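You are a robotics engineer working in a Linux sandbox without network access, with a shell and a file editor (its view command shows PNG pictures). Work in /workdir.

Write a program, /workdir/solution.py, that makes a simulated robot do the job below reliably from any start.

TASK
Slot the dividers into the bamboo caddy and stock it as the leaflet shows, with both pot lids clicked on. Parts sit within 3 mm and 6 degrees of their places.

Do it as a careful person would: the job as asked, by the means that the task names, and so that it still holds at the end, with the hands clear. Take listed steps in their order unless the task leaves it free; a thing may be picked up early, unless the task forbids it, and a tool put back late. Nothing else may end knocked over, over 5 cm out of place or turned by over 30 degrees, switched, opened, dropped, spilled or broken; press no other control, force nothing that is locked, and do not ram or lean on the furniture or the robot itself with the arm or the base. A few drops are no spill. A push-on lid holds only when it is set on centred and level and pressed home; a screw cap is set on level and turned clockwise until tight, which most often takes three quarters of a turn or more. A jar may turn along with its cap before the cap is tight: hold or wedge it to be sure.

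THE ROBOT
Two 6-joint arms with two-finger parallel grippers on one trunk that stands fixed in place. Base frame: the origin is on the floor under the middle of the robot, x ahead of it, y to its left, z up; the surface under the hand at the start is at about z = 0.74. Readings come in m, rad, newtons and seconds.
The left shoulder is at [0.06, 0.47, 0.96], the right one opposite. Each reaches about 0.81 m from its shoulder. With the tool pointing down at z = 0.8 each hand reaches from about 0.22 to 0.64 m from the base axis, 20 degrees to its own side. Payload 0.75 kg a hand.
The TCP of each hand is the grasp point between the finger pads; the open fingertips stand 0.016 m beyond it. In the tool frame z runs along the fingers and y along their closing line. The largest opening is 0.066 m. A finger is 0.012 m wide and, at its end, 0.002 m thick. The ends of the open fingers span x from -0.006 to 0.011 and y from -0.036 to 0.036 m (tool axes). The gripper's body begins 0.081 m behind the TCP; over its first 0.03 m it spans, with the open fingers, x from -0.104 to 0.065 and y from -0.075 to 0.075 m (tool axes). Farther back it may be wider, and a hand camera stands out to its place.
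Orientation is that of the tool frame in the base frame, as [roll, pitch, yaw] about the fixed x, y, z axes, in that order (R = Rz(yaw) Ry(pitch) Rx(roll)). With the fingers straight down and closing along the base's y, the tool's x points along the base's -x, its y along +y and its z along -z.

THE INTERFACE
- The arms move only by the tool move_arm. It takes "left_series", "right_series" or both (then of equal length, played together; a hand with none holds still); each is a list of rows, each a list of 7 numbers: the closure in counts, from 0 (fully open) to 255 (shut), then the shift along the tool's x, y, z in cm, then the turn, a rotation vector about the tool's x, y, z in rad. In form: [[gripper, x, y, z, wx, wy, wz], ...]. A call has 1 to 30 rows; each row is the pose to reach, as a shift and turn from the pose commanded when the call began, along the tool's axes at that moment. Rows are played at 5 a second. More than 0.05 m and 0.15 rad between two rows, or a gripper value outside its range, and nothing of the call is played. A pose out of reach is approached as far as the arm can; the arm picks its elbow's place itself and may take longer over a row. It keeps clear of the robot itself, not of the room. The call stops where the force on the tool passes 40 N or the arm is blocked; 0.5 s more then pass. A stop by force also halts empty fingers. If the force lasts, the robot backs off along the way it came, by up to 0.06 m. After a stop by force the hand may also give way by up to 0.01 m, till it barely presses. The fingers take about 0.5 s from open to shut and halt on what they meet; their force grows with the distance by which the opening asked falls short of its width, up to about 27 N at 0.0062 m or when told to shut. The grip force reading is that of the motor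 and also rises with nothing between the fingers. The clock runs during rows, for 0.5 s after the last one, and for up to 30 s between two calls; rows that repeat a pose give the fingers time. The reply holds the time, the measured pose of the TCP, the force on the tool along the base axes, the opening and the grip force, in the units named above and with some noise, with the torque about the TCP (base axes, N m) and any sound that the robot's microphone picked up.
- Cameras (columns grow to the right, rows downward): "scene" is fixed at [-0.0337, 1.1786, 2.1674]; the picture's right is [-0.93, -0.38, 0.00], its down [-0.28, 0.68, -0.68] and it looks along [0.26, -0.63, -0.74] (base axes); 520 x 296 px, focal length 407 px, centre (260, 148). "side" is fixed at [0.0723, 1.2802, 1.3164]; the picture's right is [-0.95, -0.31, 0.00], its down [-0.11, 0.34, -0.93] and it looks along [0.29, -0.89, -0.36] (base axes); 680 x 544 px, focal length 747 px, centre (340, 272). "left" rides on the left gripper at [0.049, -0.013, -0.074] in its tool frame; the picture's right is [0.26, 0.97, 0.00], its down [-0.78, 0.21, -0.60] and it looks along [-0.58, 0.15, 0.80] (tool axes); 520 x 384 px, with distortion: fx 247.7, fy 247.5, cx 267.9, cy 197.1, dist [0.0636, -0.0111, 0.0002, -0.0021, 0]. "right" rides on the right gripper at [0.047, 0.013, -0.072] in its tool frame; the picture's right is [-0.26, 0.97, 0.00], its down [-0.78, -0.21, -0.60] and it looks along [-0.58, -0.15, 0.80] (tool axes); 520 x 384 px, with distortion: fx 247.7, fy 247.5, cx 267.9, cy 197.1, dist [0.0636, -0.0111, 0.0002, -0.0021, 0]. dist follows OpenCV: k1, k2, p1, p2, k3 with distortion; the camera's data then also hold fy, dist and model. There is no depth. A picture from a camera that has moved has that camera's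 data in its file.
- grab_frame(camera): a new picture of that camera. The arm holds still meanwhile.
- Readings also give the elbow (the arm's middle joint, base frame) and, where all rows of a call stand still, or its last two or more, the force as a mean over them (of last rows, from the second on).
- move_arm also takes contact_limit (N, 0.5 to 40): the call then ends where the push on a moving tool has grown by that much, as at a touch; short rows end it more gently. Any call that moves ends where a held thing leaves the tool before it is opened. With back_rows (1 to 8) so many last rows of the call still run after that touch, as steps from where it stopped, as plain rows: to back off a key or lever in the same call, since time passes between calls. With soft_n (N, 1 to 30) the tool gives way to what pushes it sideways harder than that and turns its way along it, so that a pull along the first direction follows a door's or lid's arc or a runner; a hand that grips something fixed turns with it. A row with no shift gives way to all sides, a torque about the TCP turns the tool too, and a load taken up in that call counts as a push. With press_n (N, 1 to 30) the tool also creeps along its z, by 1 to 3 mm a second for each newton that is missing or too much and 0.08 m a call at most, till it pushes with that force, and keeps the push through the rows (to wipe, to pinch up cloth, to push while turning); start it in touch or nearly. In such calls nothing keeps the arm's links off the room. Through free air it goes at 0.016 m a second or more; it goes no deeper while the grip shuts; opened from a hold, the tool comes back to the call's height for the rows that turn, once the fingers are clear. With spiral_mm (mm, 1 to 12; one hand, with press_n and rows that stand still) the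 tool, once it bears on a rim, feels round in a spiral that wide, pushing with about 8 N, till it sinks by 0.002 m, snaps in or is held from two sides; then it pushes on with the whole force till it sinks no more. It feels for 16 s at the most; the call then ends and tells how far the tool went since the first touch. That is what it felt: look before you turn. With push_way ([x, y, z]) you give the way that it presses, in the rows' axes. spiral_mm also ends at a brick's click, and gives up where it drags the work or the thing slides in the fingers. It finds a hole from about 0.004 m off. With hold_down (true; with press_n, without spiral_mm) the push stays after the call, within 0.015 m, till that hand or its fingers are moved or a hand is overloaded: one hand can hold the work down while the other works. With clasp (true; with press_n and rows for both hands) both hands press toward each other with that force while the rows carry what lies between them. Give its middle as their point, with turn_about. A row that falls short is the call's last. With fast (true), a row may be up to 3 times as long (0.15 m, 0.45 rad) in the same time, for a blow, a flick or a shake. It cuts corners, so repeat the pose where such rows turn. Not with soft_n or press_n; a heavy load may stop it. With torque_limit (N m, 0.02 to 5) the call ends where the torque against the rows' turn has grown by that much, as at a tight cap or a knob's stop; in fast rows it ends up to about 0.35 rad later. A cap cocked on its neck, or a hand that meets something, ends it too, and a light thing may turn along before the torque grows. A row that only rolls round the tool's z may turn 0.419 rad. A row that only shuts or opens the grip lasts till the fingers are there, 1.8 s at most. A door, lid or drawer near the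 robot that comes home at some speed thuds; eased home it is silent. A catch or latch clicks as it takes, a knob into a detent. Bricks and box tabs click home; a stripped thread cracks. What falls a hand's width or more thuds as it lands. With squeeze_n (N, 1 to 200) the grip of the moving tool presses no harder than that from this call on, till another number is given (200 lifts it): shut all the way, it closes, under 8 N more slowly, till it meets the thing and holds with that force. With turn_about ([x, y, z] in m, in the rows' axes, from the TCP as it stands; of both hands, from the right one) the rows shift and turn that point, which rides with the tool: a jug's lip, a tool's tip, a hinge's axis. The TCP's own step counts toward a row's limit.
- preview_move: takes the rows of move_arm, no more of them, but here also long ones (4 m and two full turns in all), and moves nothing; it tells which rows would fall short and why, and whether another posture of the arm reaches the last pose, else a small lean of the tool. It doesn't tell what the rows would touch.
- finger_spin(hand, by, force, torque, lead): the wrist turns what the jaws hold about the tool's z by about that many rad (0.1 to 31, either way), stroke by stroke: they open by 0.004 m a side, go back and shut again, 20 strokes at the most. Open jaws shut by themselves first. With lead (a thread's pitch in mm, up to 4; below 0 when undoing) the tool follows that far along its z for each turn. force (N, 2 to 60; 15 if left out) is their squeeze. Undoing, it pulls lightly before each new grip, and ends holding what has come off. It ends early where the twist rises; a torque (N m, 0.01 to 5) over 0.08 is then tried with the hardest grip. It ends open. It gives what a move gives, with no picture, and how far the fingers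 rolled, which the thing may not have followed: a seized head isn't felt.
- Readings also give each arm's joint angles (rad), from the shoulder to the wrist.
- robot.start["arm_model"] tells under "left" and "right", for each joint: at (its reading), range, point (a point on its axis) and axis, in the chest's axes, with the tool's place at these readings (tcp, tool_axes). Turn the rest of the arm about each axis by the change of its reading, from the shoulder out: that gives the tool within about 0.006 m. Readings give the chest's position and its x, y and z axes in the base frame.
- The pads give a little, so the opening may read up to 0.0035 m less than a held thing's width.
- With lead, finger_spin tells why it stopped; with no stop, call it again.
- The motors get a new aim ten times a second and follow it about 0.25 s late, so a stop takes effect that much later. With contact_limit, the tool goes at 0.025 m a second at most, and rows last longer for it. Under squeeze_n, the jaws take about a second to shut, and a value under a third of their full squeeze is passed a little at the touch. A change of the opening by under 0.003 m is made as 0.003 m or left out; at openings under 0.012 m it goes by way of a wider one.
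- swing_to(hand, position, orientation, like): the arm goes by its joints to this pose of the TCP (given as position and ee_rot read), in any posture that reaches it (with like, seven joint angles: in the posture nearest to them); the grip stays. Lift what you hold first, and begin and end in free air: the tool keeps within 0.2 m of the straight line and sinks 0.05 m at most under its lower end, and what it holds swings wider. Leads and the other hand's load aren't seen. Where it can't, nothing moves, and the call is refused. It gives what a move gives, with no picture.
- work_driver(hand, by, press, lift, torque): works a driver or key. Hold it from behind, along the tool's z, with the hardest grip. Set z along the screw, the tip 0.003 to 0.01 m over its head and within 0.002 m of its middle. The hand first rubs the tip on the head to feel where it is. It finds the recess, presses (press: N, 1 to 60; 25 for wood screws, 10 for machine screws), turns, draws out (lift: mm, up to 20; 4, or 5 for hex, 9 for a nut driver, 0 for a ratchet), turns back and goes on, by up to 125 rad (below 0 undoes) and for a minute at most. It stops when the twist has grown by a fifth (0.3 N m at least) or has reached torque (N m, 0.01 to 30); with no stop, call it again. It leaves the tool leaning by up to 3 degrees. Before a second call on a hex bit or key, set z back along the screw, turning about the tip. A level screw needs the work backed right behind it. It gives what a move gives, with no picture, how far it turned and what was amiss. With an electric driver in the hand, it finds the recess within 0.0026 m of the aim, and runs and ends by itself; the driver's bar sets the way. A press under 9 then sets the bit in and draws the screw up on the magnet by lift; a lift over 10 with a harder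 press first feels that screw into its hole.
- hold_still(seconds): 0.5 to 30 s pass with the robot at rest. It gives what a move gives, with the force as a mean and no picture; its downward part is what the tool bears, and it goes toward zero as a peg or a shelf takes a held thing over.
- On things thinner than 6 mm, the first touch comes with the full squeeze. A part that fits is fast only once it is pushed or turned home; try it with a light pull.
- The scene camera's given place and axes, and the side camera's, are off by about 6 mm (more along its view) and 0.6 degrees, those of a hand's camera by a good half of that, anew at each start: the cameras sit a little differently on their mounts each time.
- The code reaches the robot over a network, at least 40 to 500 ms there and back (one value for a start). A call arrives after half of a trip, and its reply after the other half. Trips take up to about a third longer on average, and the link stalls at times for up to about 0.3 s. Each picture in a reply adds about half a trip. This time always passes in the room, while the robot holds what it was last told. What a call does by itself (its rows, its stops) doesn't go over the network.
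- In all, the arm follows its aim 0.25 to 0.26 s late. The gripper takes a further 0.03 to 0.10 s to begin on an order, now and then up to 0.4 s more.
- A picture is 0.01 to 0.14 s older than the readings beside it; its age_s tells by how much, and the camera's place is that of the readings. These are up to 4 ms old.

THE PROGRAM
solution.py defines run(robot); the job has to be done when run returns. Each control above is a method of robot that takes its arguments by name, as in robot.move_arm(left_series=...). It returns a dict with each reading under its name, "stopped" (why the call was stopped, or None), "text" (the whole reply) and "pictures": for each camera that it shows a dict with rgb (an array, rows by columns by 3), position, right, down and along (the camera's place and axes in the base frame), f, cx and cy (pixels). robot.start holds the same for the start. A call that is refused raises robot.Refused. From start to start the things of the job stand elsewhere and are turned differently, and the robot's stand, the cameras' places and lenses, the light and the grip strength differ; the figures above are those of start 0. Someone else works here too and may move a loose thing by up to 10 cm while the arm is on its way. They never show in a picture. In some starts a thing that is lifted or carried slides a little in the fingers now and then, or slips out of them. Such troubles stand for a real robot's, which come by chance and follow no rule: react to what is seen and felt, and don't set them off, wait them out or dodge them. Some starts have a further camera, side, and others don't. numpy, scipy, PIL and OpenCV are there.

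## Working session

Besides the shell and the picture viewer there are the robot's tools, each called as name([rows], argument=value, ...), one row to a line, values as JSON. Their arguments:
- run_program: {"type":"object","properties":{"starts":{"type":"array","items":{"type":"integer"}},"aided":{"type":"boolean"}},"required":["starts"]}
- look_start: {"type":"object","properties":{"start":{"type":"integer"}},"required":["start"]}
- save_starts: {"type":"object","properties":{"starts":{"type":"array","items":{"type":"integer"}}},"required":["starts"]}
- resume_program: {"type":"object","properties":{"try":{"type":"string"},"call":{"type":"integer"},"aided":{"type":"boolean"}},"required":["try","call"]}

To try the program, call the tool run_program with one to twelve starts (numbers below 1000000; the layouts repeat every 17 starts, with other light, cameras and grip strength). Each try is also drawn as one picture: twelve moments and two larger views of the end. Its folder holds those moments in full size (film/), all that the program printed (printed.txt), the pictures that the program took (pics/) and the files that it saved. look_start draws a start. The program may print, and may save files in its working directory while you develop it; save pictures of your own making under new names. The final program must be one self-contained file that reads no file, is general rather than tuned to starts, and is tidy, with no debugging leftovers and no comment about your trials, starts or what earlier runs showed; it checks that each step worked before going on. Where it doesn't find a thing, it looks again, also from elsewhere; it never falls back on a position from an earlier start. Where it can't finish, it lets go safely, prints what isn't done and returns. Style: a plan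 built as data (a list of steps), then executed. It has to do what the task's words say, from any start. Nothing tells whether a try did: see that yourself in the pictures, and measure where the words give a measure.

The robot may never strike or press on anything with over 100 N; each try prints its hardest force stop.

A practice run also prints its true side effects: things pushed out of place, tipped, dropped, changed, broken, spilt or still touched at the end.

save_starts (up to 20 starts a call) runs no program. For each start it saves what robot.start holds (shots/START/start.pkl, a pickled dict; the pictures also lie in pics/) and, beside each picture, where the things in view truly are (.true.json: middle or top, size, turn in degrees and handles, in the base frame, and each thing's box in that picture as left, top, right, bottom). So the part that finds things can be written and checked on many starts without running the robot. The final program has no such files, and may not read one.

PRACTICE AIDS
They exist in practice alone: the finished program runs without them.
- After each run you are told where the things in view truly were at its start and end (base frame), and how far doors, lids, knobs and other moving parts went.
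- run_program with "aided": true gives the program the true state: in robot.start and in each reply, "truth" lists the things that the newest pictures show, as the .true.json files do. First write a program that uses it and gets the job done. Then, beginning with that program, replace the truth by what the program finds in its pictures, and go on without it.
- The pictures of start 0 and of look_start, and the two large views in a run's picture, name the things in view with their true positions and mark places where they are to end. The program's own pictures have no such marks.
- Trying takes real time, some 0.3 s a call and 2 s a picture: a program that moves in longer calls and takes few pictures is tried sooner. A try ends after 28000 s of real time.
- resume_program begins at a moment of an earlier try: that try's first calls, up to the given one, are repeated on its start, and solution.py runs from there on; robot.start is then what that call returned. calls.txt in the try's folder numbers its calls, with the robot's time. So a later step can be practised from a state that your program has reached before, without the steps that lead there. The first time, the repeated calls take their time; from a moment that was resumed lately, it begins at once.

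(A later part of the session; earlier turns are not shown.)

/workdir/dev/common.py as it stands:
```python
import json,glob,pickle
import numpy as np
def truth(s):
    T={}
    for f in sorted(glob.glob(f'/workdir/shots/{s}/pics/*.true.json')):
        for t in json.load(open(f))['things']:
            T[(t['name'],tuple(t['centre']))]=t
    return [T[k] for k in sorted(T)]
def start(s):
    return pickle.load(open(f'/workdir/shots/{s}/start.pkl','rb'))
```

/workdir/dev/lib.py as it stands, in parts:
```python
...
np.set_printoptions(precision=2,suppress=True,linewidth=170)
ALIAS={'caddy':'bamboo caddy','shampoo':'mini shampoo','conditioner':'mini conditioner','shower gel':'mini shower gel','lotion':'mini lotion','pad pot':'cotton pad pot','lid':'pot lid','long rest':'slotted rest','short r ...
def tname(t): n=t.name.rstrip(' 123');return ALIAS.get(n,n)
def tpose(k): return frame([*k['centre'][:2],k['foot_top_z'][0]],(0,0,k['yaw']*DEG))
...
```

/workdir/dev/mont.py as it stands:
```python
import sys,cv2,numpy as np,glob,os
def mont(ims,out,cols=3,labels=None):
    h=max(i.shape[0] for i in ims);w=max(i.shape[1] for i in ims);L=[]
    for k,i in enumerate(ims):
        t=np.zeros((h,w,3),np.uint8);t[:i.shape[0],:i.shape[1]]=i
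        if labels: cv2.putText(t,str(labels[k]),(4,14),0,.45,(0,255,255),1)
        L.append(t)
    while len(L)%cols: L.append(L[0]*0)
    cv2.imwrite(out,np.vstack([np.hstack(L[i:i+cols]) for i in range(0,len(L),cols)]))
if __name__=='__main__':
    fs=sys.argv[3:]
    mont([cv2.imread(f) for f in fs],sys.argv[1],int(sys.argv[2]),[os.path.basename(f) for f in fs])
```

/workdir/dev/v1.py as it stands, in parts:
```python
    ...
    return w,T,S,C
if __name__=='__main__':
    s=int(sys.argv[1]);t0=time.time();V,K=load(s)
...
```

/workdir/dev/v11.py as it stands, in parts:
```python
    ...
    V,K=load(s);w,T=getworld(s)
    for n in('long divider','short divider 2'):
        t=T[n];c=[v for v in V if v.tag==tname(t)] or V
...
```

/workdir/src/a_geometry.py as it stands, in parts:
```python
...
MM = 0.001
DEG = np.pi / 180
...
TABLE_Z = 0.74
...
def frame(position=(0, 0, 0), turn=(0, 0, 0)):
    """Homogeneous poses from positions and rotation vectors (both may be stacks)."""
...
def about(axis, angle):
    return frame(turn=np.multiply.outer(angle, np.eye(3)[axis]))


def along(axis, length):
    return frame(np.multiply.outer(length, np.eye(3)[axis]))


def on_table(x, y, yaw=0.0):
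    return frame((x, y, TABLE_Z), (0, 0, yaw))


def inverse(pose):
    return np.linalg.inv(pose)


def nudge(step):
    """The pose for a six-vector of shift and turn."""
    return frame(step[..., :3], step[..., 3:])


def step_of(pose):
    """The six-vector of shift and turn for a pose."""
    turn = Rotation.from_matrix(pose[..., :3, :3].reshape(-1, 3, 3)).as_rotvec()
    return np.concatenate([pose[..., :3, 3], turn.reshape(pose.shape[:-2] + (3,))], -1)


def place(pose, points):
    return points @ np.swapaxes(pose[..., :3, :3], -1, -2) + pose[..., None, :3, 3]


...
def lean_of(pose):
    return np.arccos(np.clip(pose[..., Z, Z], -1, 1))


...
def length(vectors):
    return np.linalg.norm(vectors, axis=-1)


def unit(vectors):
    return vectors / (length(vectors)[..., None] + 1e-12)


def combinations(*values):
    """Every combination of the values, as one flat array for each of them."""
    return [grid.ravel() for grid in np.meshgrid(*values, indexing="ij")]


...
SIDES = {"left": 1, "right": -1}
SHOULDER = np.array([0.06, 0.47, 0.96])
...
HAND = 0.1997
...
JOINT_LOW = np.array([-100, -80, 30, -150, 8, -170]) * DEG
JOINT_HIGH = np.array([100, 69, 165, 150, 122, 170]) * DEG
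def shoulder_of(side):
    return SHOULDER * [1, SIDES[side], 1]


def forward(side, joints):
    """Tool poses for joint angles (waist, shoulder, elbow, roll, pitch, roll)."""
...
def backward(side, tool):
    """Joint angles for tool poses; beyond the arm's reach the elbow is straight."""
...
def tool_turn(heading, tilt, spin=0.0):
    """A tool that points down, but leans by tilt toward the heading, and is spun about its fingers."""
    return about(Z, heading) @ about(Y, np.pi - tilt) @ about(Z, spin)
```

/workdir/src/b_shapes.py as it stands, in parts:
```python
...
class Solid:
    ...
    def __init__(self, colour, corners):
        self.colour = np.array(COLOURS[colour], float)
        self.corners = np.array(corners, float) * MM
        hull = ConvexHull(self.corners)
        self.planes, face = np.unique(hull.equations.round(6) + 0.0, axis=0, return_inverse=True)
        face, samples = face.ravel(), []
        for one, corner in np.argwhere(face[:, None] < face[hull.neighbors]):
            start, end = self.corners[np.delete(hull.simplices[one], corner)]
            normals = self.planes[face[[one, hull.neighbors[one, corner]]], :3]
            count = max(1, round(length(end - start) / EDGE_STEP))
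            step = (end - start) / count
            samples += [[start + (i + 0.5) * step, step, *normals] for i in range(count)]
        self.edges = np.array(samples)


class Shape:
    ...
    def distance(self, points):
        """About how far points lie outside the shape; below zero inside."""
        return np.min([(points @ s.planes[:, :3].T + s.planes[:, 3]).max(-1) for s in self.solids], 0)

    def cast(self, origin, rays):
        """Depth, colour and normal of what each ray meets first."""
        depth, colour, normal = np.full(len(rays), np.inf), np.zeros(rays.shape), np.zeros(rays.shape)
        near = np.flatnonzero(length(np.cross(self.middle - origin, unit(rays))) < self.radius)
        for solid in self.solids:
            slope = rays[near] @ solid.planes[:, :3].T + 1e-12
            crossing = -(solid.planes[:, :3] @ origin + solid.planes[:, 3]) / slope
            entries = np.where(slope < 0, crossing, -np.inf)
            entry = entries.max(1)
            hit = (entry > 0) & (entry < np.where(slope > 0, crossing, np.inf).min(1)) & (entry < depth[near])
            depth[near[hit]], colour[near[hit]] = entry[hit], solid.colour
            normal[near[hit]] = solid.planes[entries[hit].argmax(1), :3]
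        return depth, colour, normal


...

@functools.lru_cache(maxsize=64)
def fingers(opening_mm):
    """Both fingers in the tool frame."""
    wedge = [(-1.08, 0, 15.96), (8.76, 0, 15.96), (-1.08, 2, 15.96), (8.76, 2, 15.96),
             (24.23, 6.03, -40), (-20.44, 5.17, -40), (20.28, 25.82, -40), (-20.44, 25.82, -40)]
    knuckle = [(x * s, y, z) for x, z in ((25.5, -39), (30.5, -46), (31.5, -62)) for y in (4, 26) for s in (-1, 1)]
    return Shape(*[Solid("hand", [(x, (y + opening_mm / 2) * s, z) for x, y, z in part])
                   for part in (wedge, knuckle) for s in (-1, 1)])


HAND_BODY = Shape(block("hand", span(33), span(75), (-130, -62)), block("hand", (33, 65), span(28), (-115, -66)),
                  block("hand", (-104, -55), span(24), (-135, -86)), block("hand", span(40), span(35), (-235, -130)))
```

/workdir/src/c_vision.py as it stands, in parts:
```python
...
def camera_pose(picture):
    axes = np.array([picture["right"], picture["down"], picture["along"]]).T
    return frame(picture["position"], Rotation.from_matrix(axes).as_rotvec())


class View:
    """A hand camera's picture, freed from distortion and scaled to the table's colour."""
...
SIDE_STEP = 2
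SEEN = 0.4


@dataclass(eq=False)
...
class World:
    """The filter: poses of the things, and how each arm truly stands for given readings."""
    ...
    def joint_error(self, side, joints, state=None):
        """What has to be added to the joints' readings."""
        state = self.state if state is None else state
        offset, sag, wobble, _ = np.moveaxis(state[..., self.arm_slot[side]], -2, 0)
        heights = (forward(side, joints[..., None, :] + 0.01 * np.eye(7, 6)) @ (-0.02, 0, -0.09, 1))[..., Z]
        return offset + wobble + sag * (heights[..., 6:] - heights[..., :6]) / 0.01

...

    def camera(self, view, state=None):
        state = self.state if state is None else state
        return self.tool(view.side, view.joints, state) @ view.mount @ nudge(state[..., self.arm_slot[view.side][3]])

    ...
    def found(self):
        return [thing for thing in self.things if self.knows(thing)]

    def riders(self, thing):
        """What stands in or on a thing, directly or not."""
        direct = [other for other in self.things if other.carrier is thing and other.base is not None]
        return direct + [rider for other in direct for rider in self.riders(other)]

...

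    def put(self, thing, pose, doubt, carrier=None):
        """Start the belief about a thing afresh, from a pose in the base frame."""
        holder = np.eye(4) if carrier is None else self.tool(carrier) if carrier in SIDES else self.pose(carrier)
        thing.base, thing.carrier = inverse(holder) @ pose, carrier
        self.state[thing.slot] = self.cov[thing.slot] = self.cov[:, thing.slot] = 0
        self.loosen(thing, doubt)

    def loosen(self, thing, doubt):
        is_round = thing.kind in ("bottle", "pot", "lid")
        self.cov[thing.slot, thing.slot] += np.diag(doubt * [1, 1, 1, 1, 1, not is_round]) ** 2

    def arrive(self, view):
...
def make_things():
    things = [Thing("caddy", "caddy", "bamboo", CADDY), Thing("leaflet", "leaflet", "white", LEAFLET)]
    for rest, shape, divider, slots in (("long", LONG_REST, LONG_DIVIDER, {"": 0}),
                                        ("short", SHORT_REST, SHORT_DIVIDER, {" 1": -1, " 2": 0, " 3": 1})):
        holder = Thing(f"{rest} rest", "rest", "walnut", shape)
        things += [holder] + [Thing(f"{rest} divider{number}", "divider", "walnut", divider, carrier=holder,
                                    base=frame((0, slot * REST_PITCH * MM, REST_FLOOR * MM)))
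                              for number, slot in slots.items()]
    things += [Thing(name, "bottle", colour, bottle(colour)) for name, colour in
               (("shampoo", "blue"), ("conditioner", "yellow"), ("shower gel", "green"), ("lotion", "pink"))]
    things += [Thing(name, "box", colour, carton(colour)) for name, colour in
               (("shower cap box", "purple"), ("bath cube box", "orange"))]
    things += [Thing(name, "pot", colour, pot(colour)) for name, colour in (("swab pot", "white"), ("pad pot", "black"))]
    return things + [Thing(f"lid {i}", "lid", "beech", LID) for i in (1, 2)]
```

```bash
cd /workdir; python - <<'E'
p='src/c_vision.py';s=open(p).read()
s=s.replace('''    def camera(self, view, state=None):''','''    def joints_for(self, side, tool):
        """The readings at which a hand truly has a pose."""
        joints = backward(side, tool)
        return joints - self.joint_error(side, joints - self.joint_error(side, joints))

    def camera(self, view, state=None):''')
s=s.replace('''    def loosen(self, thing, doubt):
        is_round = thing.kind in ("bottle", "pot", "lid")
        self.cov[thing.slot, thing.slot] += np.diag(doubt * [1, 1, 1, 1, 1, not is_round]) ** 2
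''','''    def loosen(self, thing, doubt, axes=np.eye(4)):
        """Add to the doubt about a thing's pose, along and about some axes given in its own frame."""
        steps = step_of(axes @ nudge(1e-3 * np.diag(doubt)) @ inverse(axes)) * 1e3
        steps[:, 5] *= thing.kind not in ROUND
        self.cov[thing.slot, thing.slot] += steps.T @ steps
''')
s=s.replace('''SEEN = 0.4
''','''SEEN = 0.4
ROUND = ("bottle", "pot", "lid")
''')
s=s.replace('''    def put(self, thing, pose, doubt, carrier=None):
        """Start the belief about a thing afresh, from a pose in the base frame."""''','''    def put(self, thing, pose, doubt, carrier=None, axes=np.eye(4)):
        """Start the belief about a thing afresh, from a pose in the base frame."""''')
s=s.replace('''        self.loosen(thing, doubt)

    def loosen''','''        self.loosen(thing, doubt, axes)

    def loosen''')
open(p,'w').write(s)
p='src/b_shapes.py';s=open(p).read()
s=s.replace('''        self.edges = np.array(samples)
''','''        self.edges = np.array(samples)
        self.triangles = self.corners[hull.simplices]
''')
s=s.replace('''    def cast(self, origin, rays):''','''    @functools.lru_cache(maxsize=64)
    def skin(self, spacing):
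        """Points all over the surface, about so far apart."""
        points = [self.corners]
        for a, b, c in np.concatenate([solid.triangles for solid in self.solids]):
            u, v = combinations(*[np.linspace(0, 1, 2 + int(length(end - a) / spacing)) for end in (b, c)])
            points.append((a + np.outer(u, b - a) + np.outer(v, c - a))[u + v < 1.001])
        points = np.concatenate(points)
        return points[np.unique(np.round(1.3 * points / spacing), axis=0, return_index=True)[1]]

    def cast(self, origin, rays):''')
open(p,'w').write(s)
E
cat > src/e_arm.py <<'E'

# -------------------------------------------------------------------- arms

STIFFNESS = np.array([43, 265, 227, 10.4, 37.5, 10.4])  # N m for each rad
DROOP = np.array([0, 0.35, 0.36, 0, 0, 0]) * DEG
FRICTION = np.array([0.15, 0.2, 0.44, 0.2, 0.25, 0.2]) * DEG
LOAD_FRICTION = np.array([0, 2.15, 0, 0, 0, 0]) * DEG   # for each metre of reach
SMALLEST_MOVE = np.array([0.015, 0.02, 0.03, 0.15, 0.15, 0.15]) * DEG
WRIST_JERK = 0.6 * DEG
FULL_OPENING = 66 * MM


class Trouble(Exception):
    """Something went wrong that calls for another look and another try."""


def jacobian(side, joints, point):
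    """How a point of the tool shifts with each joint."""
    spots = forward(side, joints + 1e-4 * np.eye(7, 6)) @ np.append(point, 1)
    return (spots[:6, :3] - spots[6, :3]).T / 1e-4


def densified(side, path, shift, turn):
    """A path of joint angles after its first point, in steps that move the tool so far at most."""
    rows = []
    for start, end in zip(path, path[1:]):
        tools = forward(side, np.linspace(start, end, 9))
        steps = step_of(inverse(tools[:-1]) @ tools[1:])
        count = 8 * max(length(steps[:, :3]).max() / shift, length(steps[:, 3:]).max() / turn)
        rows += list(np.linspace(start, end, int(count) + 2)[1:])
    return np.array(rows)


class Arm:
    """One arm. It aims past its joints' droop and friction, and learns both as it moves."""

    def __init__(self, robot, side, world):
        self.robot, self.side, self.world = robot, side, world
        self.counts, self.way, self.learnt, self.mount = 0, np.zeros(6), np.zeros((2, 6)), None
        self.read(robot.start)
        self.aim, self.anchored = self.joints - self.lag(self.joints, self.way), False

    def read(self, reply):
        pose = frame(reply[f"{self.side}_position"], Rotation.from_euler("xyz", reply[f"{self.side}_ee_rot"]).as_rotvec())
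        self.joints = self.world.joints[self.side] = backward(self.side, pose)
        self.opening = reply[f"{self.side}_gripper_width"]

    def anchor(self):
        """Rows count from the last aim; in free air this makes sure of what that aim is."""
        tool = forward(self.side, self.aim)
        self.read(self.robot.swing_to(hand=self.side, position=tool[:3, 3].tolist(),
                                      orientation=Rotation.from_matrix(tool[:3, :3]).as_euler("xyz").tolist(),
                                      like=np.insert(self.aim, 2, 0).tolist()))
        self.anchored = True

    def lag(self, joints, way):
        """How far the joints rest from their aim, having last turned one way or the other."""
        loaded = LOAD_FRICTION * length((forward(self.side, joints)[:3, 3] - shoulder_of(self.side))[:2])
        return DROOP + loaded - way * (FRICTION + loaded) + np.where(way > 0, *self.learnt)

    def play(self, aims, **options):
        """Send aims for the joints as rows, and wait for the arm to rest. Gives the text of the replies."""
        aims = [*densified(self.side, [self.aim, *aims], 0.046, 0.14), aims[-1], aims[-1]]
        text = ""
        while aims:
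            part, aims = aims[:20], aims[20:]
            rows = step_of(inverse(forward(self.side, self.aim)) @ forward(self.side, np.array(part))) * np.repeat([100, 1], 3)
            reply = self.robot.move_arm(**{f"{self.side}_series": [[self.counts, *row] for row in rows.tolist()]}, **options)
            self.read(reply)
            self.aim, text = part[-1], text + reply["text"]
            if reply["stopped"]:
                self.way = np.zeros(6)
                self.aim, self.anchored = self.joints - self.lag(self.joints, self.way), False
                raise Trouble(f"the {self.side} arm was stopped: {reply['stopped']}")
        return text

    def follow(self, path, pace, learn=True):
        """Move the joints through a path, by about pace metres a row; a joint with no way to go is left alone."""
        aims, reached, aim, run = [], self.joints, self.aim, np.zeros(6)
        for joints in densified(self.side, [self.joints, *path], pace, 3 * pace):
            moving = np.abs(joints - reached) > SMALLEST_MOVE
            way = np.where(moving, np.sign(joints - reached), self.way)
            run = run * (way == self.way) + moving * np.abs(joints - reached)
            aim = np.where(moving, joints - self.lag(joints, way), aim)
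            self.way, reached = way, np.where(moving, joints, reached)
            aims.append(aim)
        self.play(aims)
        miss = np.clip(self.joints - reached, -DEG, DEG) * (run > 0) * np.where(run > 2 * WRIST_JERK, 0.8, 0.5)
        self.learnt += learn * miss * [self.way > 0, self.way < 0]

    def steer(self, tool, point):
        """Joints that put a point of the tool where a pose has it, sparing the jerky wrist small turns."""
        joints = self.world.joints_for(self.side, tool)
        joints[3:] = np.where(np.abs(joints - self.joints) < WRIST_JERK, self.joints, joints)[3:]
        for _ in range(3):
            miss = (tool - self.world.tool(self.side, joints))[:3] @ np.append(point, 1)
            joints[:3] += np.linalg.solve(jacobian(self.side, joints, point)[:, :3], miss).clip(-0.05, 0.05)
        return joints

    def reach(self, tool, point=np.zeros(3), pace=6 * MM, learn=True):
        """Go straight to a pose. Gives how far the point has ended from its place."""
        here = self.world.tool(self.side)
        step = step_of(inverse(here) @ tool)
        on_the_way = np.linspace(0, 1, int(length(step[:3]) / 0.02) + 2)[1:-1]
        path = [self.world.joints_for(self.side, here @ nudge(share * step)) for share in on_the_way]
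        self.follow(path + [self.steer(tool, point)], pace, learn)
        return (self.world.tool(self.side) - tool)[:3] @ np.append(point, 1)

    def press(self, force, point):
        """Let a point of the tool, which rests on something, push down and ease off again. Gives what was heard."""
        start, slopes = self.aim, jacobian(self.side, self.joints, point)
        pushing = start + slopes.T @ (0, 0, -force) / STIFFNESS
        return self.play([*np.linspace(start, pushing, 9)[1:], pushing, pushing])

    def set_fingers(self, opening, squeeze=200):
        self.counts = int(round(255 * np.clip(1 - opening / FULL_OPENING, 0, 1)))
        self.play([self.aim] * 3, squeeze_n=squeeze)

    def picture(self):
        picture = self.robot.grab_frame(camera=self.side)["pictures"][self.side]
        if self.mount is None:
            self.mount = inverse(forward(self.side, self.joints)) @ camera_pose(picture)
        return View(self.side, picture, self.mount, self.opening)
E
cat > src/f_planning.py <<'E'

# ---------------------------------------------------------------- planning

@dataclass(frozen=True)
class Grip:
    """How a kind of thing is held; lengths are in mm."""
    width: float
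    tip: float       # height of the lowest fingertip corner over the thing's foot
    squeeze: float   # N
    headings: int    # how many ways round the fingers can take it
    offsets: tuple = (0,)


GRIPS = {"divider": Grip(5, 24, 200, 2, (-24, 24)), "bottle": Grip(23, 73.5, 15, 24), "box": Grip(40, 47, 7, 4),
         "pot": Grip(40, 44, 12, 24), "lid": Grip(16, 14.5, 200, 24)}
TILTS = np.array([0, 12, 22, 30, 37, 44, 50, 56]) * DEG
FINGERTIP = np.array([(-6, 0, 16), (9, 0, 16)]) * MM
RISE = 0.1
ROOMY = 0.04
PICK_PLAY, RELEASE_PLAY = 10 * MM, 4 * MM


def hand_points(opening):
    points = fingers(round(opening / MM)).skin(4 * MM)
    points = points[(points[:, Z] > -0.02) | (np.arange(len(points)) % 4 == 0)]
    return np.concatenate([points, HAND_BODY.skin(16 * MM)])


def clearance(world, poses, points, ignore=()):
    """For each pose of some points, how far they keep from the table and the things, up to ROOMY."""
    spots = place(poses, points)
    gaps = np.minimum(spots[..., Z].min(-1) - TABLE_Z, ROOMY)
    owners, spots = np.repeat(np.arange(len(poses)), len(points)), spots.reshape(-1, 3)
    for thing in world.found() + [world.platform]:
        if thing not in ignore and thing.carrier not in SIDES:
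            pose = world.pose(thing)
            corners = place(pose, thing.shape.corners)
            near = np.flatnonzero(spots[:, Z] < corners[:, Z].max() + ROOMY)
            for axis in (X, Y):
                own = spots[near, axis]
                near = near[(own > corners[:, axis].min() - ROOMY) & (own < corners[:, axis].max() + ROOMY)]
            np.minimum.at(gaps, owners[near], thing.shape.distance(place(inverse(pose), spots[near])))
    return gaps


def strain(joints):
    """What a posture costs: more with a nearly straight elbow or wrist, endless beyond the joints' range."""
    straight = np.maximum((60, 32) - joints[..., [2, 4]] / DEG, 0) / 17
    return np.where(((joints > JOINT_LOW) & (joints < JOINT_HIGH)).all(-1), (straight ** 2).sum(-1), np.inf)


def grasps(thing):
    """Tool poses in a thing's frame, by heading and manner. The fingers always close level."""
    grip = GRIPS[thing.kind]
    heading, tilt, spin, offset = combinations(np.arange(grip.headings) * 2 * np.pi / grip.headings, TILTS,
                                               (0, np.pi), np.array(grip.offsets) * MM)
    turn = tool_turn(0, tilt, spin)
    height = grip.tip * MM - place(turn, FINGERTIP)[..., Z].min(-1)
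    ahead = offset - (height - (grip.tip * MM + thing.shape.height) / 2) * np.tan(tilt)
    return (about(Z, heading) @ along(X, ahead) @ along(Z, height) @ turn).reshape(grip.headings, -1, 4, 4)


def effort(world, side, tools, opening, thing):
    """What it costs a hand to come straight down to each of some poses, and its joints there."""
    joints = world.joints_for(side, tools)
    above = world.joints_for(side, along(Z, RISE) @ tools)
    cost = (strain(joints) + strain(above)) / 2 + 0.5 * (lean_of(tools @ about(X, np.pi)) / (35 * DEG)) ** 2
    cost[np.abs(above - joints).max(-1) > 1] = np.inf
    possible = np.isfinite(cost)
    gap = clearance(world, tools[possible], hand_points(opening), [thing] + world.riders(thing)) / MM
    cost[possible] += np.where(gap > 0, (np.maximum(7 - gap, 0) / 3.5) ** 2 + (20 - np.minimum(gap, 20)) / 40, np.inf)
    return cost, joints


@dataclass
class Transfer:
    """One pick and place: the thing ends at its target, turned about its own axis by turn."""
    cost: float
    side: str = None
    grasp: np.ndarray = None
    turn: float = 0.0


def transfers(world, thing, source, target):
    """The best way from one pose to another, for each turn at the target that the thing's symmetry allows."""
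    grip, holds = GRIPS[thing.kind], grasps(thing)
    best = [Transfer(np.inf)] * grip.headings
    for side in SIDES:
        taking, start = effort(world, side, source @ holds, grip.width * MM + PICK_PLAY, thing)
        if not np.isfinite(taking).any():
            continue
        leaving, end = effort(world, side, target @ holds, grip.width * MM + RELEASE_PLAY, thing)
        for k in range(grip.headings):
            lean = lean_of(forward(side, (start + np.roll(end, -k, 0)) / 2) @ inverse(holds))
            cost = taking + np.roll(leaving, -k, 0) + np.where(lean < 25 * DEG, (lean / (20 * DEG)) ** 2, np.inf)
            pick = np.unravel_index(cost.argmin(), cost.shape)
            if cost[pick] < best[k].cost:
                best[k] = Transfer(cost[pick], side, holds[pick], k * 2 * np.pi / grip.headings)
    return best
E
cd dev; cat > p1.py <<'E'
from lib import *
from common import truth
CELL={'long divider':(0,0,0),'short divider 1':(-51,0,90),'short divider 2':(0,0,90),'short divider 3':(51,0,90),'shampoo':(-76.5,25.5,0),'conditioner':(-25.5,25.5,0),'shower gel':(25.5,25.5,0),'lotion':(76.5,25.5,0),'shower cap box':(-25.5,-25.5,0),'bath cube box':(25.5,-25.5,0),'swab pot':(-76.5,-25.5,0),'pad pot':(76.5,-25.5,0),'lid 1':(-76.5,-25.5,0),'lid 2':(76.5,-25.5,0)}
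def tworld(s):
    K=truth(s);w=World(make_things());T={t.name:t for t in w.things};used=[]
    for t in w.things:
        if t.kind=='rest': continue
        c=[k for k in K if k['name']==tname(t) and id(k) not in used]
        if c: used.append(id(c[0]));w.put(t,tpose(c[0]),ON_TABLE)
        elif t.kind=='leaflet': w.put(t,on_table(w.pose(T['caddy'])[0,3]*.3+.63,0,-np.pi/2),ON_TABLE)
        else: t.base=None;t.carrier=None
    for n,d in(('long rest','long divider'),('short rest','short divider 2')):
        if T[d].base is not None: w.put(T[n],along(Z,-.006)@w.pose(T[d]),ON_TABLE)
    return w,T
if __name__=='__main__':
  for s in map(int,sys.argv[1:]):
    w,T=tworld(s);o=[];t0=time.time()
    for n,(x,y,a) in CELL.items():
        t=T[n];g=w.pose(T['caddy'])@frame((x*MM,y*MM,(53 if t.kind=='lid' else 4)*MM),(0,0,a*DEG))
        if t.base is None: o.append('?');w.put(t,g,ON_TABLE);continue
        B=transfers(w,t,w.pose(t),g);b=min(B,key=lambda b:b.cost)
        o.append('%s%s%d%s:%.1f'%(t.kind[:3],b.side[0].upper(),lean_of(b.grasp@about(X,np.pi))/DEG+.5,'^' if b.grasp[2,0]>.01 else 'v',b.cost)+('/%.1f'%B[0].cost if t.kind in('bottle','pot') else '') if b.side else t.kind[:3]+'--');w.put(t,g,ON_TABLE)
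    print(s,int(time.time()-t0),*o)
E
export OMP_NUM_THREADS=1; (python p1.py 0 1 2 3 4 5 6 7 8 > /tmp/o1 2>&1 &  python p1.py 9 10 11 12 13 14 15 16 >/tmp/o2 2>&1; wait); cat /tmp/o1 /tmp/o2
```

```text
0 1 divL12^:0.4 div-- divL22^:0.9 divL12^:0.5 botR22v:0.4/0.4 botR22v:0.9/1.0 botR37^:1.5/2.5 botR50v:2.7/2.8 boxL22v:6.4 box-- pot-- potL30^:1.2/1.4 lidL37v:2.3 lidL12^:0.6
1 1 divL12^:0.2 divL0v:0.4 divL12^:0.5 divL22^:0.9 botR56v:3.4/4.1 botR44v:1.8/2.3 botR30v:0.9/1.0 botR22v:0.5/0.5 boxL44v:2.7 boxR22v:4.7 potL12v:1.2/1.3 potL37^:3.3/6.3 lidL12^:0.6 lidL22^:0.8
2 2 divR12v:1.5 divL22v:4.6 divL12^:0.7 divL0v:0.4 botR12v:0.2/0.2 botR0v:0.0/0.0 botR0v:0.0/0.0 botR12^:0.1/0.2 boxR12v:0.4 boxR0v:3.4 potL37^:3.1/3.3 potL30^:1.2/1.2 lidL30^:1.2 lidL12^:0.6
3 1 divR30v:0.9 div-- divL30^:3.2 divL22^:1.4 botR12v:0.1/0.3 botR22^:0.6/0.7 botR30v:1.2/1.2 botR37v:2.7/2.7 box-- box-- pot-- potL30^:3.6/3.7 lidR22^:0.8 lidL30^:1.3
4 0 divL22^:0.7 div-- div-- divL22^:1.3 botL50v:3.3/5.7 botR22v:0.8/1.5 botR44v:1.9/inf botR37v:1.6/1.7 box-- box-- pot-- potL30^:1.3/2.5 lidL56v:5.1 ?
5 2 divL0v:0.3 divL12^:0.5 divL0v:0.4 divL0v:0.4 botR50v:3.1/4.2 botL22^:0.6/0.6 botL22^:0.6/1.3 botR22v:0.4/0.6 box-- boxR22v:4.4 potL12v:1.2/2.4 potR30^:1.8/1.8 lidL12^:0.6 lidL12^:0.6
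6 2 divR0v:0.3 divL12^:0.5 divL22^:2.5 div-- botR22v:0.4/inf botR12v:0.2/1.7 botR0v:0.1/0.1 botR37v:1.3/3.9 boxR0v:0.2 boxR0v:3.4 potL12v:1.2/1.2 potR44^:2.6/inf lidL12^:0.6 lidL37^:1.6
7 1 divL22v:0.7 div-- divL22^:1.3 divL12^:0.5 botR30v:0.8/1.4 botR22v:0.4/0.6 botR12v:0.3/0.6 botR12^:0.1/0.2 box-- boxR22v:4.1 potL37^:3.0/3.0 potL12v:1.2/1.2 lidL37^:1.5 lidL22^:0.9
8 1 divL0v:0.2 divL0v:0.4 divL0v:0.4 divL0v:0.4 botL44v:2.4/inf botR56v:5.1/inf bot-- botL22^:0.4/0.6 boxL22v:2.2 boxL12v:3.5 potL30^:1.2/1.3 potL22v:2.0/3.8 lidL12^:0.6 lidL12^:0.7
9 2 divL0v:0.2 divL0v:0.4 divL0v:0.4 divL0v:0.4 botL37v:1.3/1.4 botL44v:2.3/2.7 botR44v:2.0/inf botL12^:0.1/0.1 boxL0v:0.2 box-- potL12v:1.2/1.3 potL30^:1.2/1.3 lidL12^:0.6 lidL12^:0.6
10 2 divR0v:0.2 divL0v:0.5 divL12^:0.6 divL22^:2.3 botR30v:1.1/inf botL22^:0.4/0.6 botR12v:0.1/0.1 botR0v:0.0/0.0 boxR12^:0.3 boxR12v:3.7 potL12v:1.2/1.2 potL22v:2.2/2.8 lidL12^:0.6 lidL30^:1.1
11 2 divL0v:0.2 divL22^:0.9 divL0v:0.5 divL0v:0.4 botL37v:1.3/inf botL30v:0.7/inf botR30^:1.1/1.4 botR37v:2.4/inf box-- box-- potL37^:3.2/3.3 potL30^:1.2/1.2 lidL30^:1.2 lidL12^:0.6
12 1 divL22^:0.5 divL12^:0.6 divL30^:2.5 div-- botL12v:0.2/0.8 botR30v:1.0/1.5 botR22v:0.6/0.6 botR22v:0.4/0.4 box-- boxR12v:3.7 potL22^:1.4/inf potL37^:3.1/inf lidL12^:0.6 lidL37^:1.8
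13 1 divR0v:0.2 div-- div-- divL37^:5.7 botR30v:0.9/1.0 botR22^:0.4/1.0 botR12^:0.1/0.2 botR12^:0.4/0.5 boxR12v:0.4 boxR22v:3.8 pot-- potL30v:2.0/3.7 lidR12^:0.6 lidL30^:1.5
14 2 divL0v:0.2 divL12v:3.0 divL0v:0.5 divL0v:0.4 botR0v:0.1/0.1 botR12^:0.2/0.4 botR22^:0.6/1.1 botR37v:1.5/2.2 boxL12v:1.6 box-- potL37^:2.9/3.4 potL30^:1.2/1.3 lidL30^:1.1 lidL12^:0.6
15 1 divR12v:0.4 div-- div-- divL37^:4.7 botR22v:0.7/0.8 botR22v:0.4/0.7 botR22v:0.4/2.7 botR0v:0.1/0.1 boxR22v:3.1 boxR22v:3.8 pot-- potL30^:1.3/4.7 lidL56v:6.4 lidL30^:1.2
16 1 divL12^:0.2 divL22^:2.2 divL12^:0.5 divL0v:0.4 botR37v:1.4/2.1 botR44v:2.3/4.7 botR56v:3.4/inf botL30v:0.8/2.2 box-- box-- potL37^:4.1/inf potL30^:1.2/1.2 lidL30^:1.4 lidL12^:0.6
```

```bash
cd /workdir; python - <<'E'
p='src/f_planning.py';s=open(p).read()
i=s.index('@dataclass(frozen=True)');j=s.index('TILTS =')
s=s[:i]+'''@dataclass(frozen=True)
class Grip:
    """How a kind of thing is held; lengths are in mm."""
    width: float
    squeeze: float   # N
    headings: int    # how many ways round the fingers can take it
    depths: tuple    # of the fingertips under the thing's top, the best first
    offsets: tuple = (0,)


GRIPS = {"divider": Grip(5, 200, 2, (13, 10), (-24, 24)), "bottle": Grip(23, 15, 24, (16.5,)),
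         "box": Grip(40, 7, 4, (13, 10, 7.5), (0, -9, 9)), "pot": Grip(40, 12, 24, (14, 10)), "lid": Grip(16, 200, 24, (13.5,))}
'''+s[j:]
i=s.index('def grasps');j=s.index('def effort')
s=s[:i]+'''def grasps(thing):
    """Tool poses in a thing's frame, by heading and manner, and what each manner costs. The fingers close level."""
    grip = GRIPS[thing.kind]
    heading, tilt, spin, depth, offset = combinations(np.arange(grip.headings) * 2 * np.pi / grip.headings, TILTS,
                                                      (0, np.pi), np.array(grip.depths) * MM, np.array(grip.offsets) * MM)
    turn = tool_turn(0, tilt, spin)
    over_tip = -place(turn, FINGERTIP)[..., Z].min(-1)
    holds = (about(Z, heading) @ along(X, offset - (over_tip - depth / 2) * np.tan(tilt))
             @ along(Z, thing.shape.height - depth + over_tip) @ turn)
    cost = (tilt / (35 * DEG)) ** 2 + (depth.max() - depth) / (5 * MM) + np.abs(offset) / (30 * MM)
    return holds.reshape(grip.headings, -1, 4, 4), cost.reshape(grip.headings, -1)


'''+s[j:]
s=s.replace(" / 2 + 0.5 * (lean_of(tools @ about(X, np.pi)) / (35 * DEG)) ** 2"," / 2")
s=s.replace("grip, holds = GRIPS[thing.kind], grasps(thing)","grip, (holds, awkward) = GRIPS[thing.kind], grasps(thing)")
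s=s.replace("cost = taking + np.roll(leaving, -k, 0) + np.where(lean < 25 * DEG, (lean / (20 * DEG)) ** 2, np.inf)","cost = awkward + taking + np.roll(leaving, -k, 0) + np.where(lean < 25 * DEG, (lean / (20 * DEG)) ** 2, np.inf)")
s=s.replace('''    turn: float = 0.0
''','''    turn: float = 0.0
    stopover: tuple = None   # carrier and pose in it, where the thing can't go straight to its place
''')
s+='''

def stopovers(world, thing):
    """Free places to put a thing down on its way, as carrier and pose in it: slots of the rests, or the table."""
    if thing.kind == "divider":
        slots = [(rest, frame((0, y * MM, REST_FLOOR * MM))) for rest in world.found() if rest.kind == "rest"
                 for y in ((0,) if rest.shape is LONG_REST else (-REST_PITCH, 0, REST_PITCH))]
        return [(rest, slot) for rest, slot in slots if (rest is not thing.carrier)
                and all(length((other.base - slot)[:3, 3]) > 0.02 for other in world.riders(rest))]
    x, y = combinations(np.arange(0.26, 0.6, 0.01), np.arange(-0.45, 0.45, 0.01))
    spots = np.column_stack([x, y, np.full(len(x), TABLE_Z + 8 * MM)])
    room = np.min([other.shape.distance(place(inverse(world.pose(other)), spots))
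                   for other in world.found() if other is not thing], 0)
    far = np.hypot(x - SHOULDER[X], np.abs(y) + SHOULDER[Y]) - 2 * np.minimum(room, 0.06) + (room < 0.034)
    places = []
    while len(places) < 8 and far.min() < 1:
        best = far.argmin()
        places.append(best)
        far += length(spots - spots[best]) < 0.05
    return [(None, on_table(x[i], y[i], yaw * DEG)) for i in places for yaw in ((0, 30, 60) if thing.kind == "box" else (0,))]


def plan_transfer(world, thing, target, facing):
    """The first pick and place of the best way to a target; facing is the cost of ending turned."""
    source = world.pose(thing)
    direct = transfers(world, thing, source, target)
    turned = facing * (np.arange(len(direct)) > 0)
    costs = np.array([way.cost for way in direct]) + turned
    best, least = direct[costs.argmin()], costs.min()
    for carrier, spot in stopovers(world, thing) if least > DETOUR + 1 else ():
        pose = spot if carrier is None else world.pose(carrier) @ spot
        onward = np.array([way.cost for way in transfers(world, thing, pose, target)])
        for k, way in enumerate(transfers(world, thing, source, pose) if DETOUR + onward.min() < least else ()):
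            cost = DETOUR + way.cost + (np.roll(onward, k) + turned).min()
            if cost < least:
                best, least, way.stopover = way, cost, (carrier, spot)
    if not np.isfinite(least):
        raise Trouble(f"no hand can bring the {thing.name} to its place")
    return best


def raised(world, side, joints, points, height):
    """Joints on the way straight up till the points are above a height; the wrist draws in where it has to."""
    tool = world.tool(side, joints)
    rise = max(0, height - place(tool, points)[:, Z].min())
    tools = along(Z, np.linspace(0, rise, 2 + int(rise / 0.02))) @ tool
    wrists = tools[:, :3, 3] - HAND * tools[:, :3, Z] - shoulder_of(side)
    limit = np.sqrt(max(0.592, length(wrists[0]) + 5 * MM) ** 2 - wrists[:, Z] ** 2)
    tools[:, :2, 3] -= unit(wrists[:, :2]) * np.maximum(length(wrists[:, :2]) - limit, 0)[:, None]
    return world.joints_for(side, tools)[1:] if rise else joints[None]


def route(world, side, goal, points):
    """A path of joint angles that goes up, across and down, high enough to clear everything."""
    start, best = world.joints[side], (-np.inf, None)
    far = length(np.diff(world.tool(side, np.array([start, goal]))[:, :3, 3], axis=0)[0]) + 0.1 * length(goal - start)
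    for height in (0, 0.82, 0.86, 0.89, 0.92, 0.96, 1.0)[2 * int(far > 0.12):]:
        up, down = (raised(world, side, end, points, height) for end in (start, goal))
        across = world.tool(side, np.linspace(up[-1], down[-1], 4 + int(far / 0.015)))
        gap = clearance(world, across, points).min()
        best = max(best, (gap, [*up, *down[::-1], goal]), key=lambda option: option[0])
        if gap > min(0.03, 0.008 + 0.1 * far):
            break
    return best[1]


def viewpoint(world, arm, points, target, distance, azimuth, pitch, lowest=0.0):
    """Joints from which an arm's camera sees a point past its fingers, about from a given way; or None."""
    heading, tilt, spin, farther = combinations(np.arange(12) * 30 * DEG, np.array([0, 15, 30, 45]) * DEG,
                                                np.arange(24) * 15 * DEG, (1, 1.15, 1.3, 1.5))
    tools = tool_turn(heading, tilt, spin)
    cameras = tools @ arm.mount
    rays = cameras[:, :3, :3] @ unit(np.array([0, -0.35, 1]))
    tools[:, :3, 3] = target - distance * farther[:, None] * rays - cameras[:, :3, 3]
    joints = world.joints_for(arm.side, tools)
    wanted = np.array([np.sin(pitch) * np.cos(azimuth), np.sin(pitch) * np.sin(azimuth), -np.cos(pitch)])
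    cost = (length(rays - wanted) + 0.7 * farther + 0.3 * tilt + 0.05 * np.abs(joints - arm.joints).max(1)
            + 0.02 * strain(joints))
    cost[(tools[:, X, 3] < 0.17) | (length((tools[:, :3, 3] - shoulder_of(arm.side))[:, :2]) < 0.17)] = np.inf
    for batch in np.array_split(np.argsort(cost)[:1200], 12):
        spots = place(tools[batch], points)
        good = (np.isfinite(cost[batch]) & (spots[..., Z].min(1) > lowest)
                & (clearance(world, tools[batch], points) > 0.02))
        if not any(thing.kind == "leaflet" for thing in world.found()):
            good &= (spots[..., X] - 0.6 * (spots[..., Z] - TABLE_Z)).max(1) < 0.55
        if good.any():
            return joints[batch[good.argmax()]]
    return None
'''
s=s.replace("ROOMY = 0.04\n","ROOMY = 0.04\nDETOUR = 4\n")
open(p,'w').write(s)
E
cd dev; python - <<'E'
s=open('p1.py').read()
i=s.index("        B=transfers")
s=s[:i]+'''        for leg in range(3):
            try: b=plan_transfer(w,t,g,8*(t.kind in('bottle','pot')))
            except Trouble: o.append(t.kind[:3]+'-----');break
            o.append('%s%s%d%s:%.1f%s'%(t.kind[:3] if not leg else '>',b.side[0].upper(),lean_of(b.grasp@about(X,np.pi))/DEG+.5,'^' if b.grasp[2,0]>.01 else 'v',b.cost,'T' if b.turn and not b.stopover and t.kind in('bottle','pot') else ''))
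            if not b.stopover: break
            c,p=b.stopover;w.put(t,(p if c is None else w.pose(c)@p)@about(Z,b.turn),ON_TABLE,c)
        w.put(t,g,ON_TABLE,T['caddy'])
    print(s,int(time.time()-t0),*o)
'''
open('p1.py','w').write(s)
E
export OMP_NUM_THREADS=1; (python p1.py 0 1 2 3 4 5 6 7 8 > /tmp/o1 2>&1 &  python p1.py 9 10 11 12 13 14 15 16 >/tmp/o2 2>&1; wait); cat /tmp/o1 /tmp/o2 | sed 's/ >/>/g'
```

```text
0 26 divL12^:1.2 divL0v:1.1>R22v:2.9 divL22^:1.7 divL12^:1.3 botR22^:0.4 botR22v:1.0 botR30v:2.5 botR50v:2.8 boxL22^:4.7 boxR0v:0.0>L22^:3.2 potL0v:0.0>R22v:2.9 potL12v:1.4 lidL37v:2.3 lidL12^:0.6
1 11 divL12^:1.1 divL0v:1.2 divL12^:1.4 divL22^:1.7 botR56v:4.1 botR44v:2.3 botR30v:1.0 botR22v:0.5 boxL44v:2.7 boxR22^:3.6 potL0v:1.3 potL30v:6.0 lidL12^:0.6 lidL22^:0.8
2 6 divR12v:2.4 divL22v:5.3 divL12^:1.5 divL0v:1.2 botR0v:0.2 botR0v:0.0 botR0v:0.0 botR12^:0.2 boxR12v:0.4 boxR0v:2.7 potL37^:3.3 potL30^:1.2 lidL30^:1.2 lidL12^:0.6
3 28 divR30v:1.8 divL0v:1.1>R12v:2.0 divL30^:4.0 divL22^:2.2 botR12^:0.3 botR22^:0.7 botR30v:1.2 botR37v:2.7 boxR22^:5.2 box----- potL0v:0.0>R30v:2.0 potL30^:3.3 lidR22^:0.8 lidL30^:1.3
4 35 divL22^:1.5 divL0v:1.2>R12v:2.6 divL0v:1.2>R22v:3.5 divL22^:2.1 botL56v:5.7 botR22^:1.5 botR44v:1.8>L22v:0.5 botR37v:1.7 boxR30v:6.1 boxR0v:0.0>L22^:3.9 potL22v:0.6>R22v:3.5 potL22v:2.5 lidL56v:5.1 ?
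5 28 divL0v:1.1 divL12^:1.4 divL0v:1.3 divL0v:1.3 botR56v:4.2 botL22^:0.6 botL22v:1.3 botR22v:0.6 boxR22v:0.5>L0v:0.2 boxR22^:3.4 potL0v:2.4 potR30^:1.8 lidL12^:0.6 lidL12^:0.6
6 24 divR0v:1.1 divL12^:1.3 divL22^:3.3 divL0v:1.2>R0v:1.4 botR12v:0.3>L12v:0.1 botR22v:1.7 botR0v:0.1 botR30v:3.9 boxR0v:0.2 boxR0v:2.6 potL12v:1.2 potL22v:0.5>R12v:1.3 lidL12^:0.6 lidL37^:1.6
7 3 divL22v:1.5 divR37v:7.4 divL22^:2.1 divL12^:1.4 botR30v:1.4 botR22v:0.6 botR12^:0.6 botR12v:0.2 boxR30v:4.8 boxR22^:3.3 potL37^:3.0 potL12v:1.2 lidL37^:1.5 lidL22^:0.9
8 11 divL0v:1.1 divL0v:1.2 divL0v:1.2 divL0v:1.2 botR0v:0.0>L12v:0.2 botR0v:0.0>L12^:0.2 botR0v:0.0>L12^:0.2 botL22v:0.6 boxL22v:2.1 boxL12^:2.7 potL0v:1.3 potL12v:3.5 lidL12^:0.6 lidL12^:0.7
9 26 divL0v:1.1 divL0v:1.3 divL0v:1.2 divL0v:1.2 botL37v:1.4 botL44^:2.7 botR12^:0.1>L0v:0.0 botL12^:0.1 boxL0v:0.2 boxR0v:0.0>L0v:2.6 potL0v:1.3 potL30^:1.3 lidL12^:0.6 lidL12^:0.6
10 5 divR0v:1.1 divL0v:1.3 divL12^:1.4 divL30^:3.1 botR30v:1.1>L0v:0.1 botL22v:0.6 botR12v:0.1 botR0v:0.0 boxR12^:0.3 boxR12^:2.9 potL12v:1.2 potL22v:2.8 lidL12^:0.6 lidL30^:1.1
11 51 divL0v:1.0 divL22^:1.7 divL0v:1.3 divL0v:1.2 botL37v:1.2>R12v:0.2 botL30v:0.8>L12^:0.2 botR30^:1.4 botR0v:0.0>L0v:0.0 boxR30v:5.5 boxR12v:0.2>L12^:2.7 potL37^:3.3 potL30^:1.2 lidL30^:1.2 lidL12^:0.6
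12 36 divL22^:1.3 divL12^:1.4 divL30^:3.3 divL0v:1.1>R12v:1.6 botL22v:0.8 botR30v:1.5 botR22v:0.6 botR22v:0.4 box----- boxR12^:2.9 potL22v:0.4>L12v:1.3 potL22v:0.4>R12v:1.2 lidL12^:0.6 lidL37^:1.8
13 16 divR0v:1.0 divL30v:2.7>R0v:1.2 divL30v:2.7>R0v:1.2 divL37^:6.3 botR30v:1.0 botR22v:1.0 botR12v:0.2 botR12v:0.5 boxR12v:0.4 boxR12v:3.1 potL0v:0.0>R12v:1.5 potL30^:3.4 lidR12^:0.6 lidL30^:1.5
14 31 divL0v:1.0 divL12v:4.1 divL0v:1.4 divL0v:1.2 botR0v:0.1 botR12v:0.4 botR22v:1.1 botR37v:2.2 boxL12v:1.6 boxR30v:6.6 potL30v:3.3 potL0v:1.3 lidL30^:1.1 lidL12^:0.6
15 15 divR12v:1.2 divL0v:1.3>R22v:3.1 divL0v:1.2>R12^:1.4 divL37^:5.2 botR30v:0.8 botR12v:0.7 botR22v:2.7 botR0v:0.1 boxR22v:2.9 boxR22^:2.9 potL22v:0.6>R30^:7.4 potL30v:4.6 lidL0v:0.3>R30^:1.7 lidL30^:1.2
16 38 divL12^:1.1 divL22^:3.0 divL12^:1.4 divL0v:1.2 botR37v:2.1 botR44v:4.7 botR37v:1.4>L12v:0.1 botL30v:2.2 boxL30v:5.1 boxR0v:0.0>L12^:2.8 potL0v:0.0>L37^:3.9 potL12v:1.2 lidL30^:1.4 lidL12^:0.6
```

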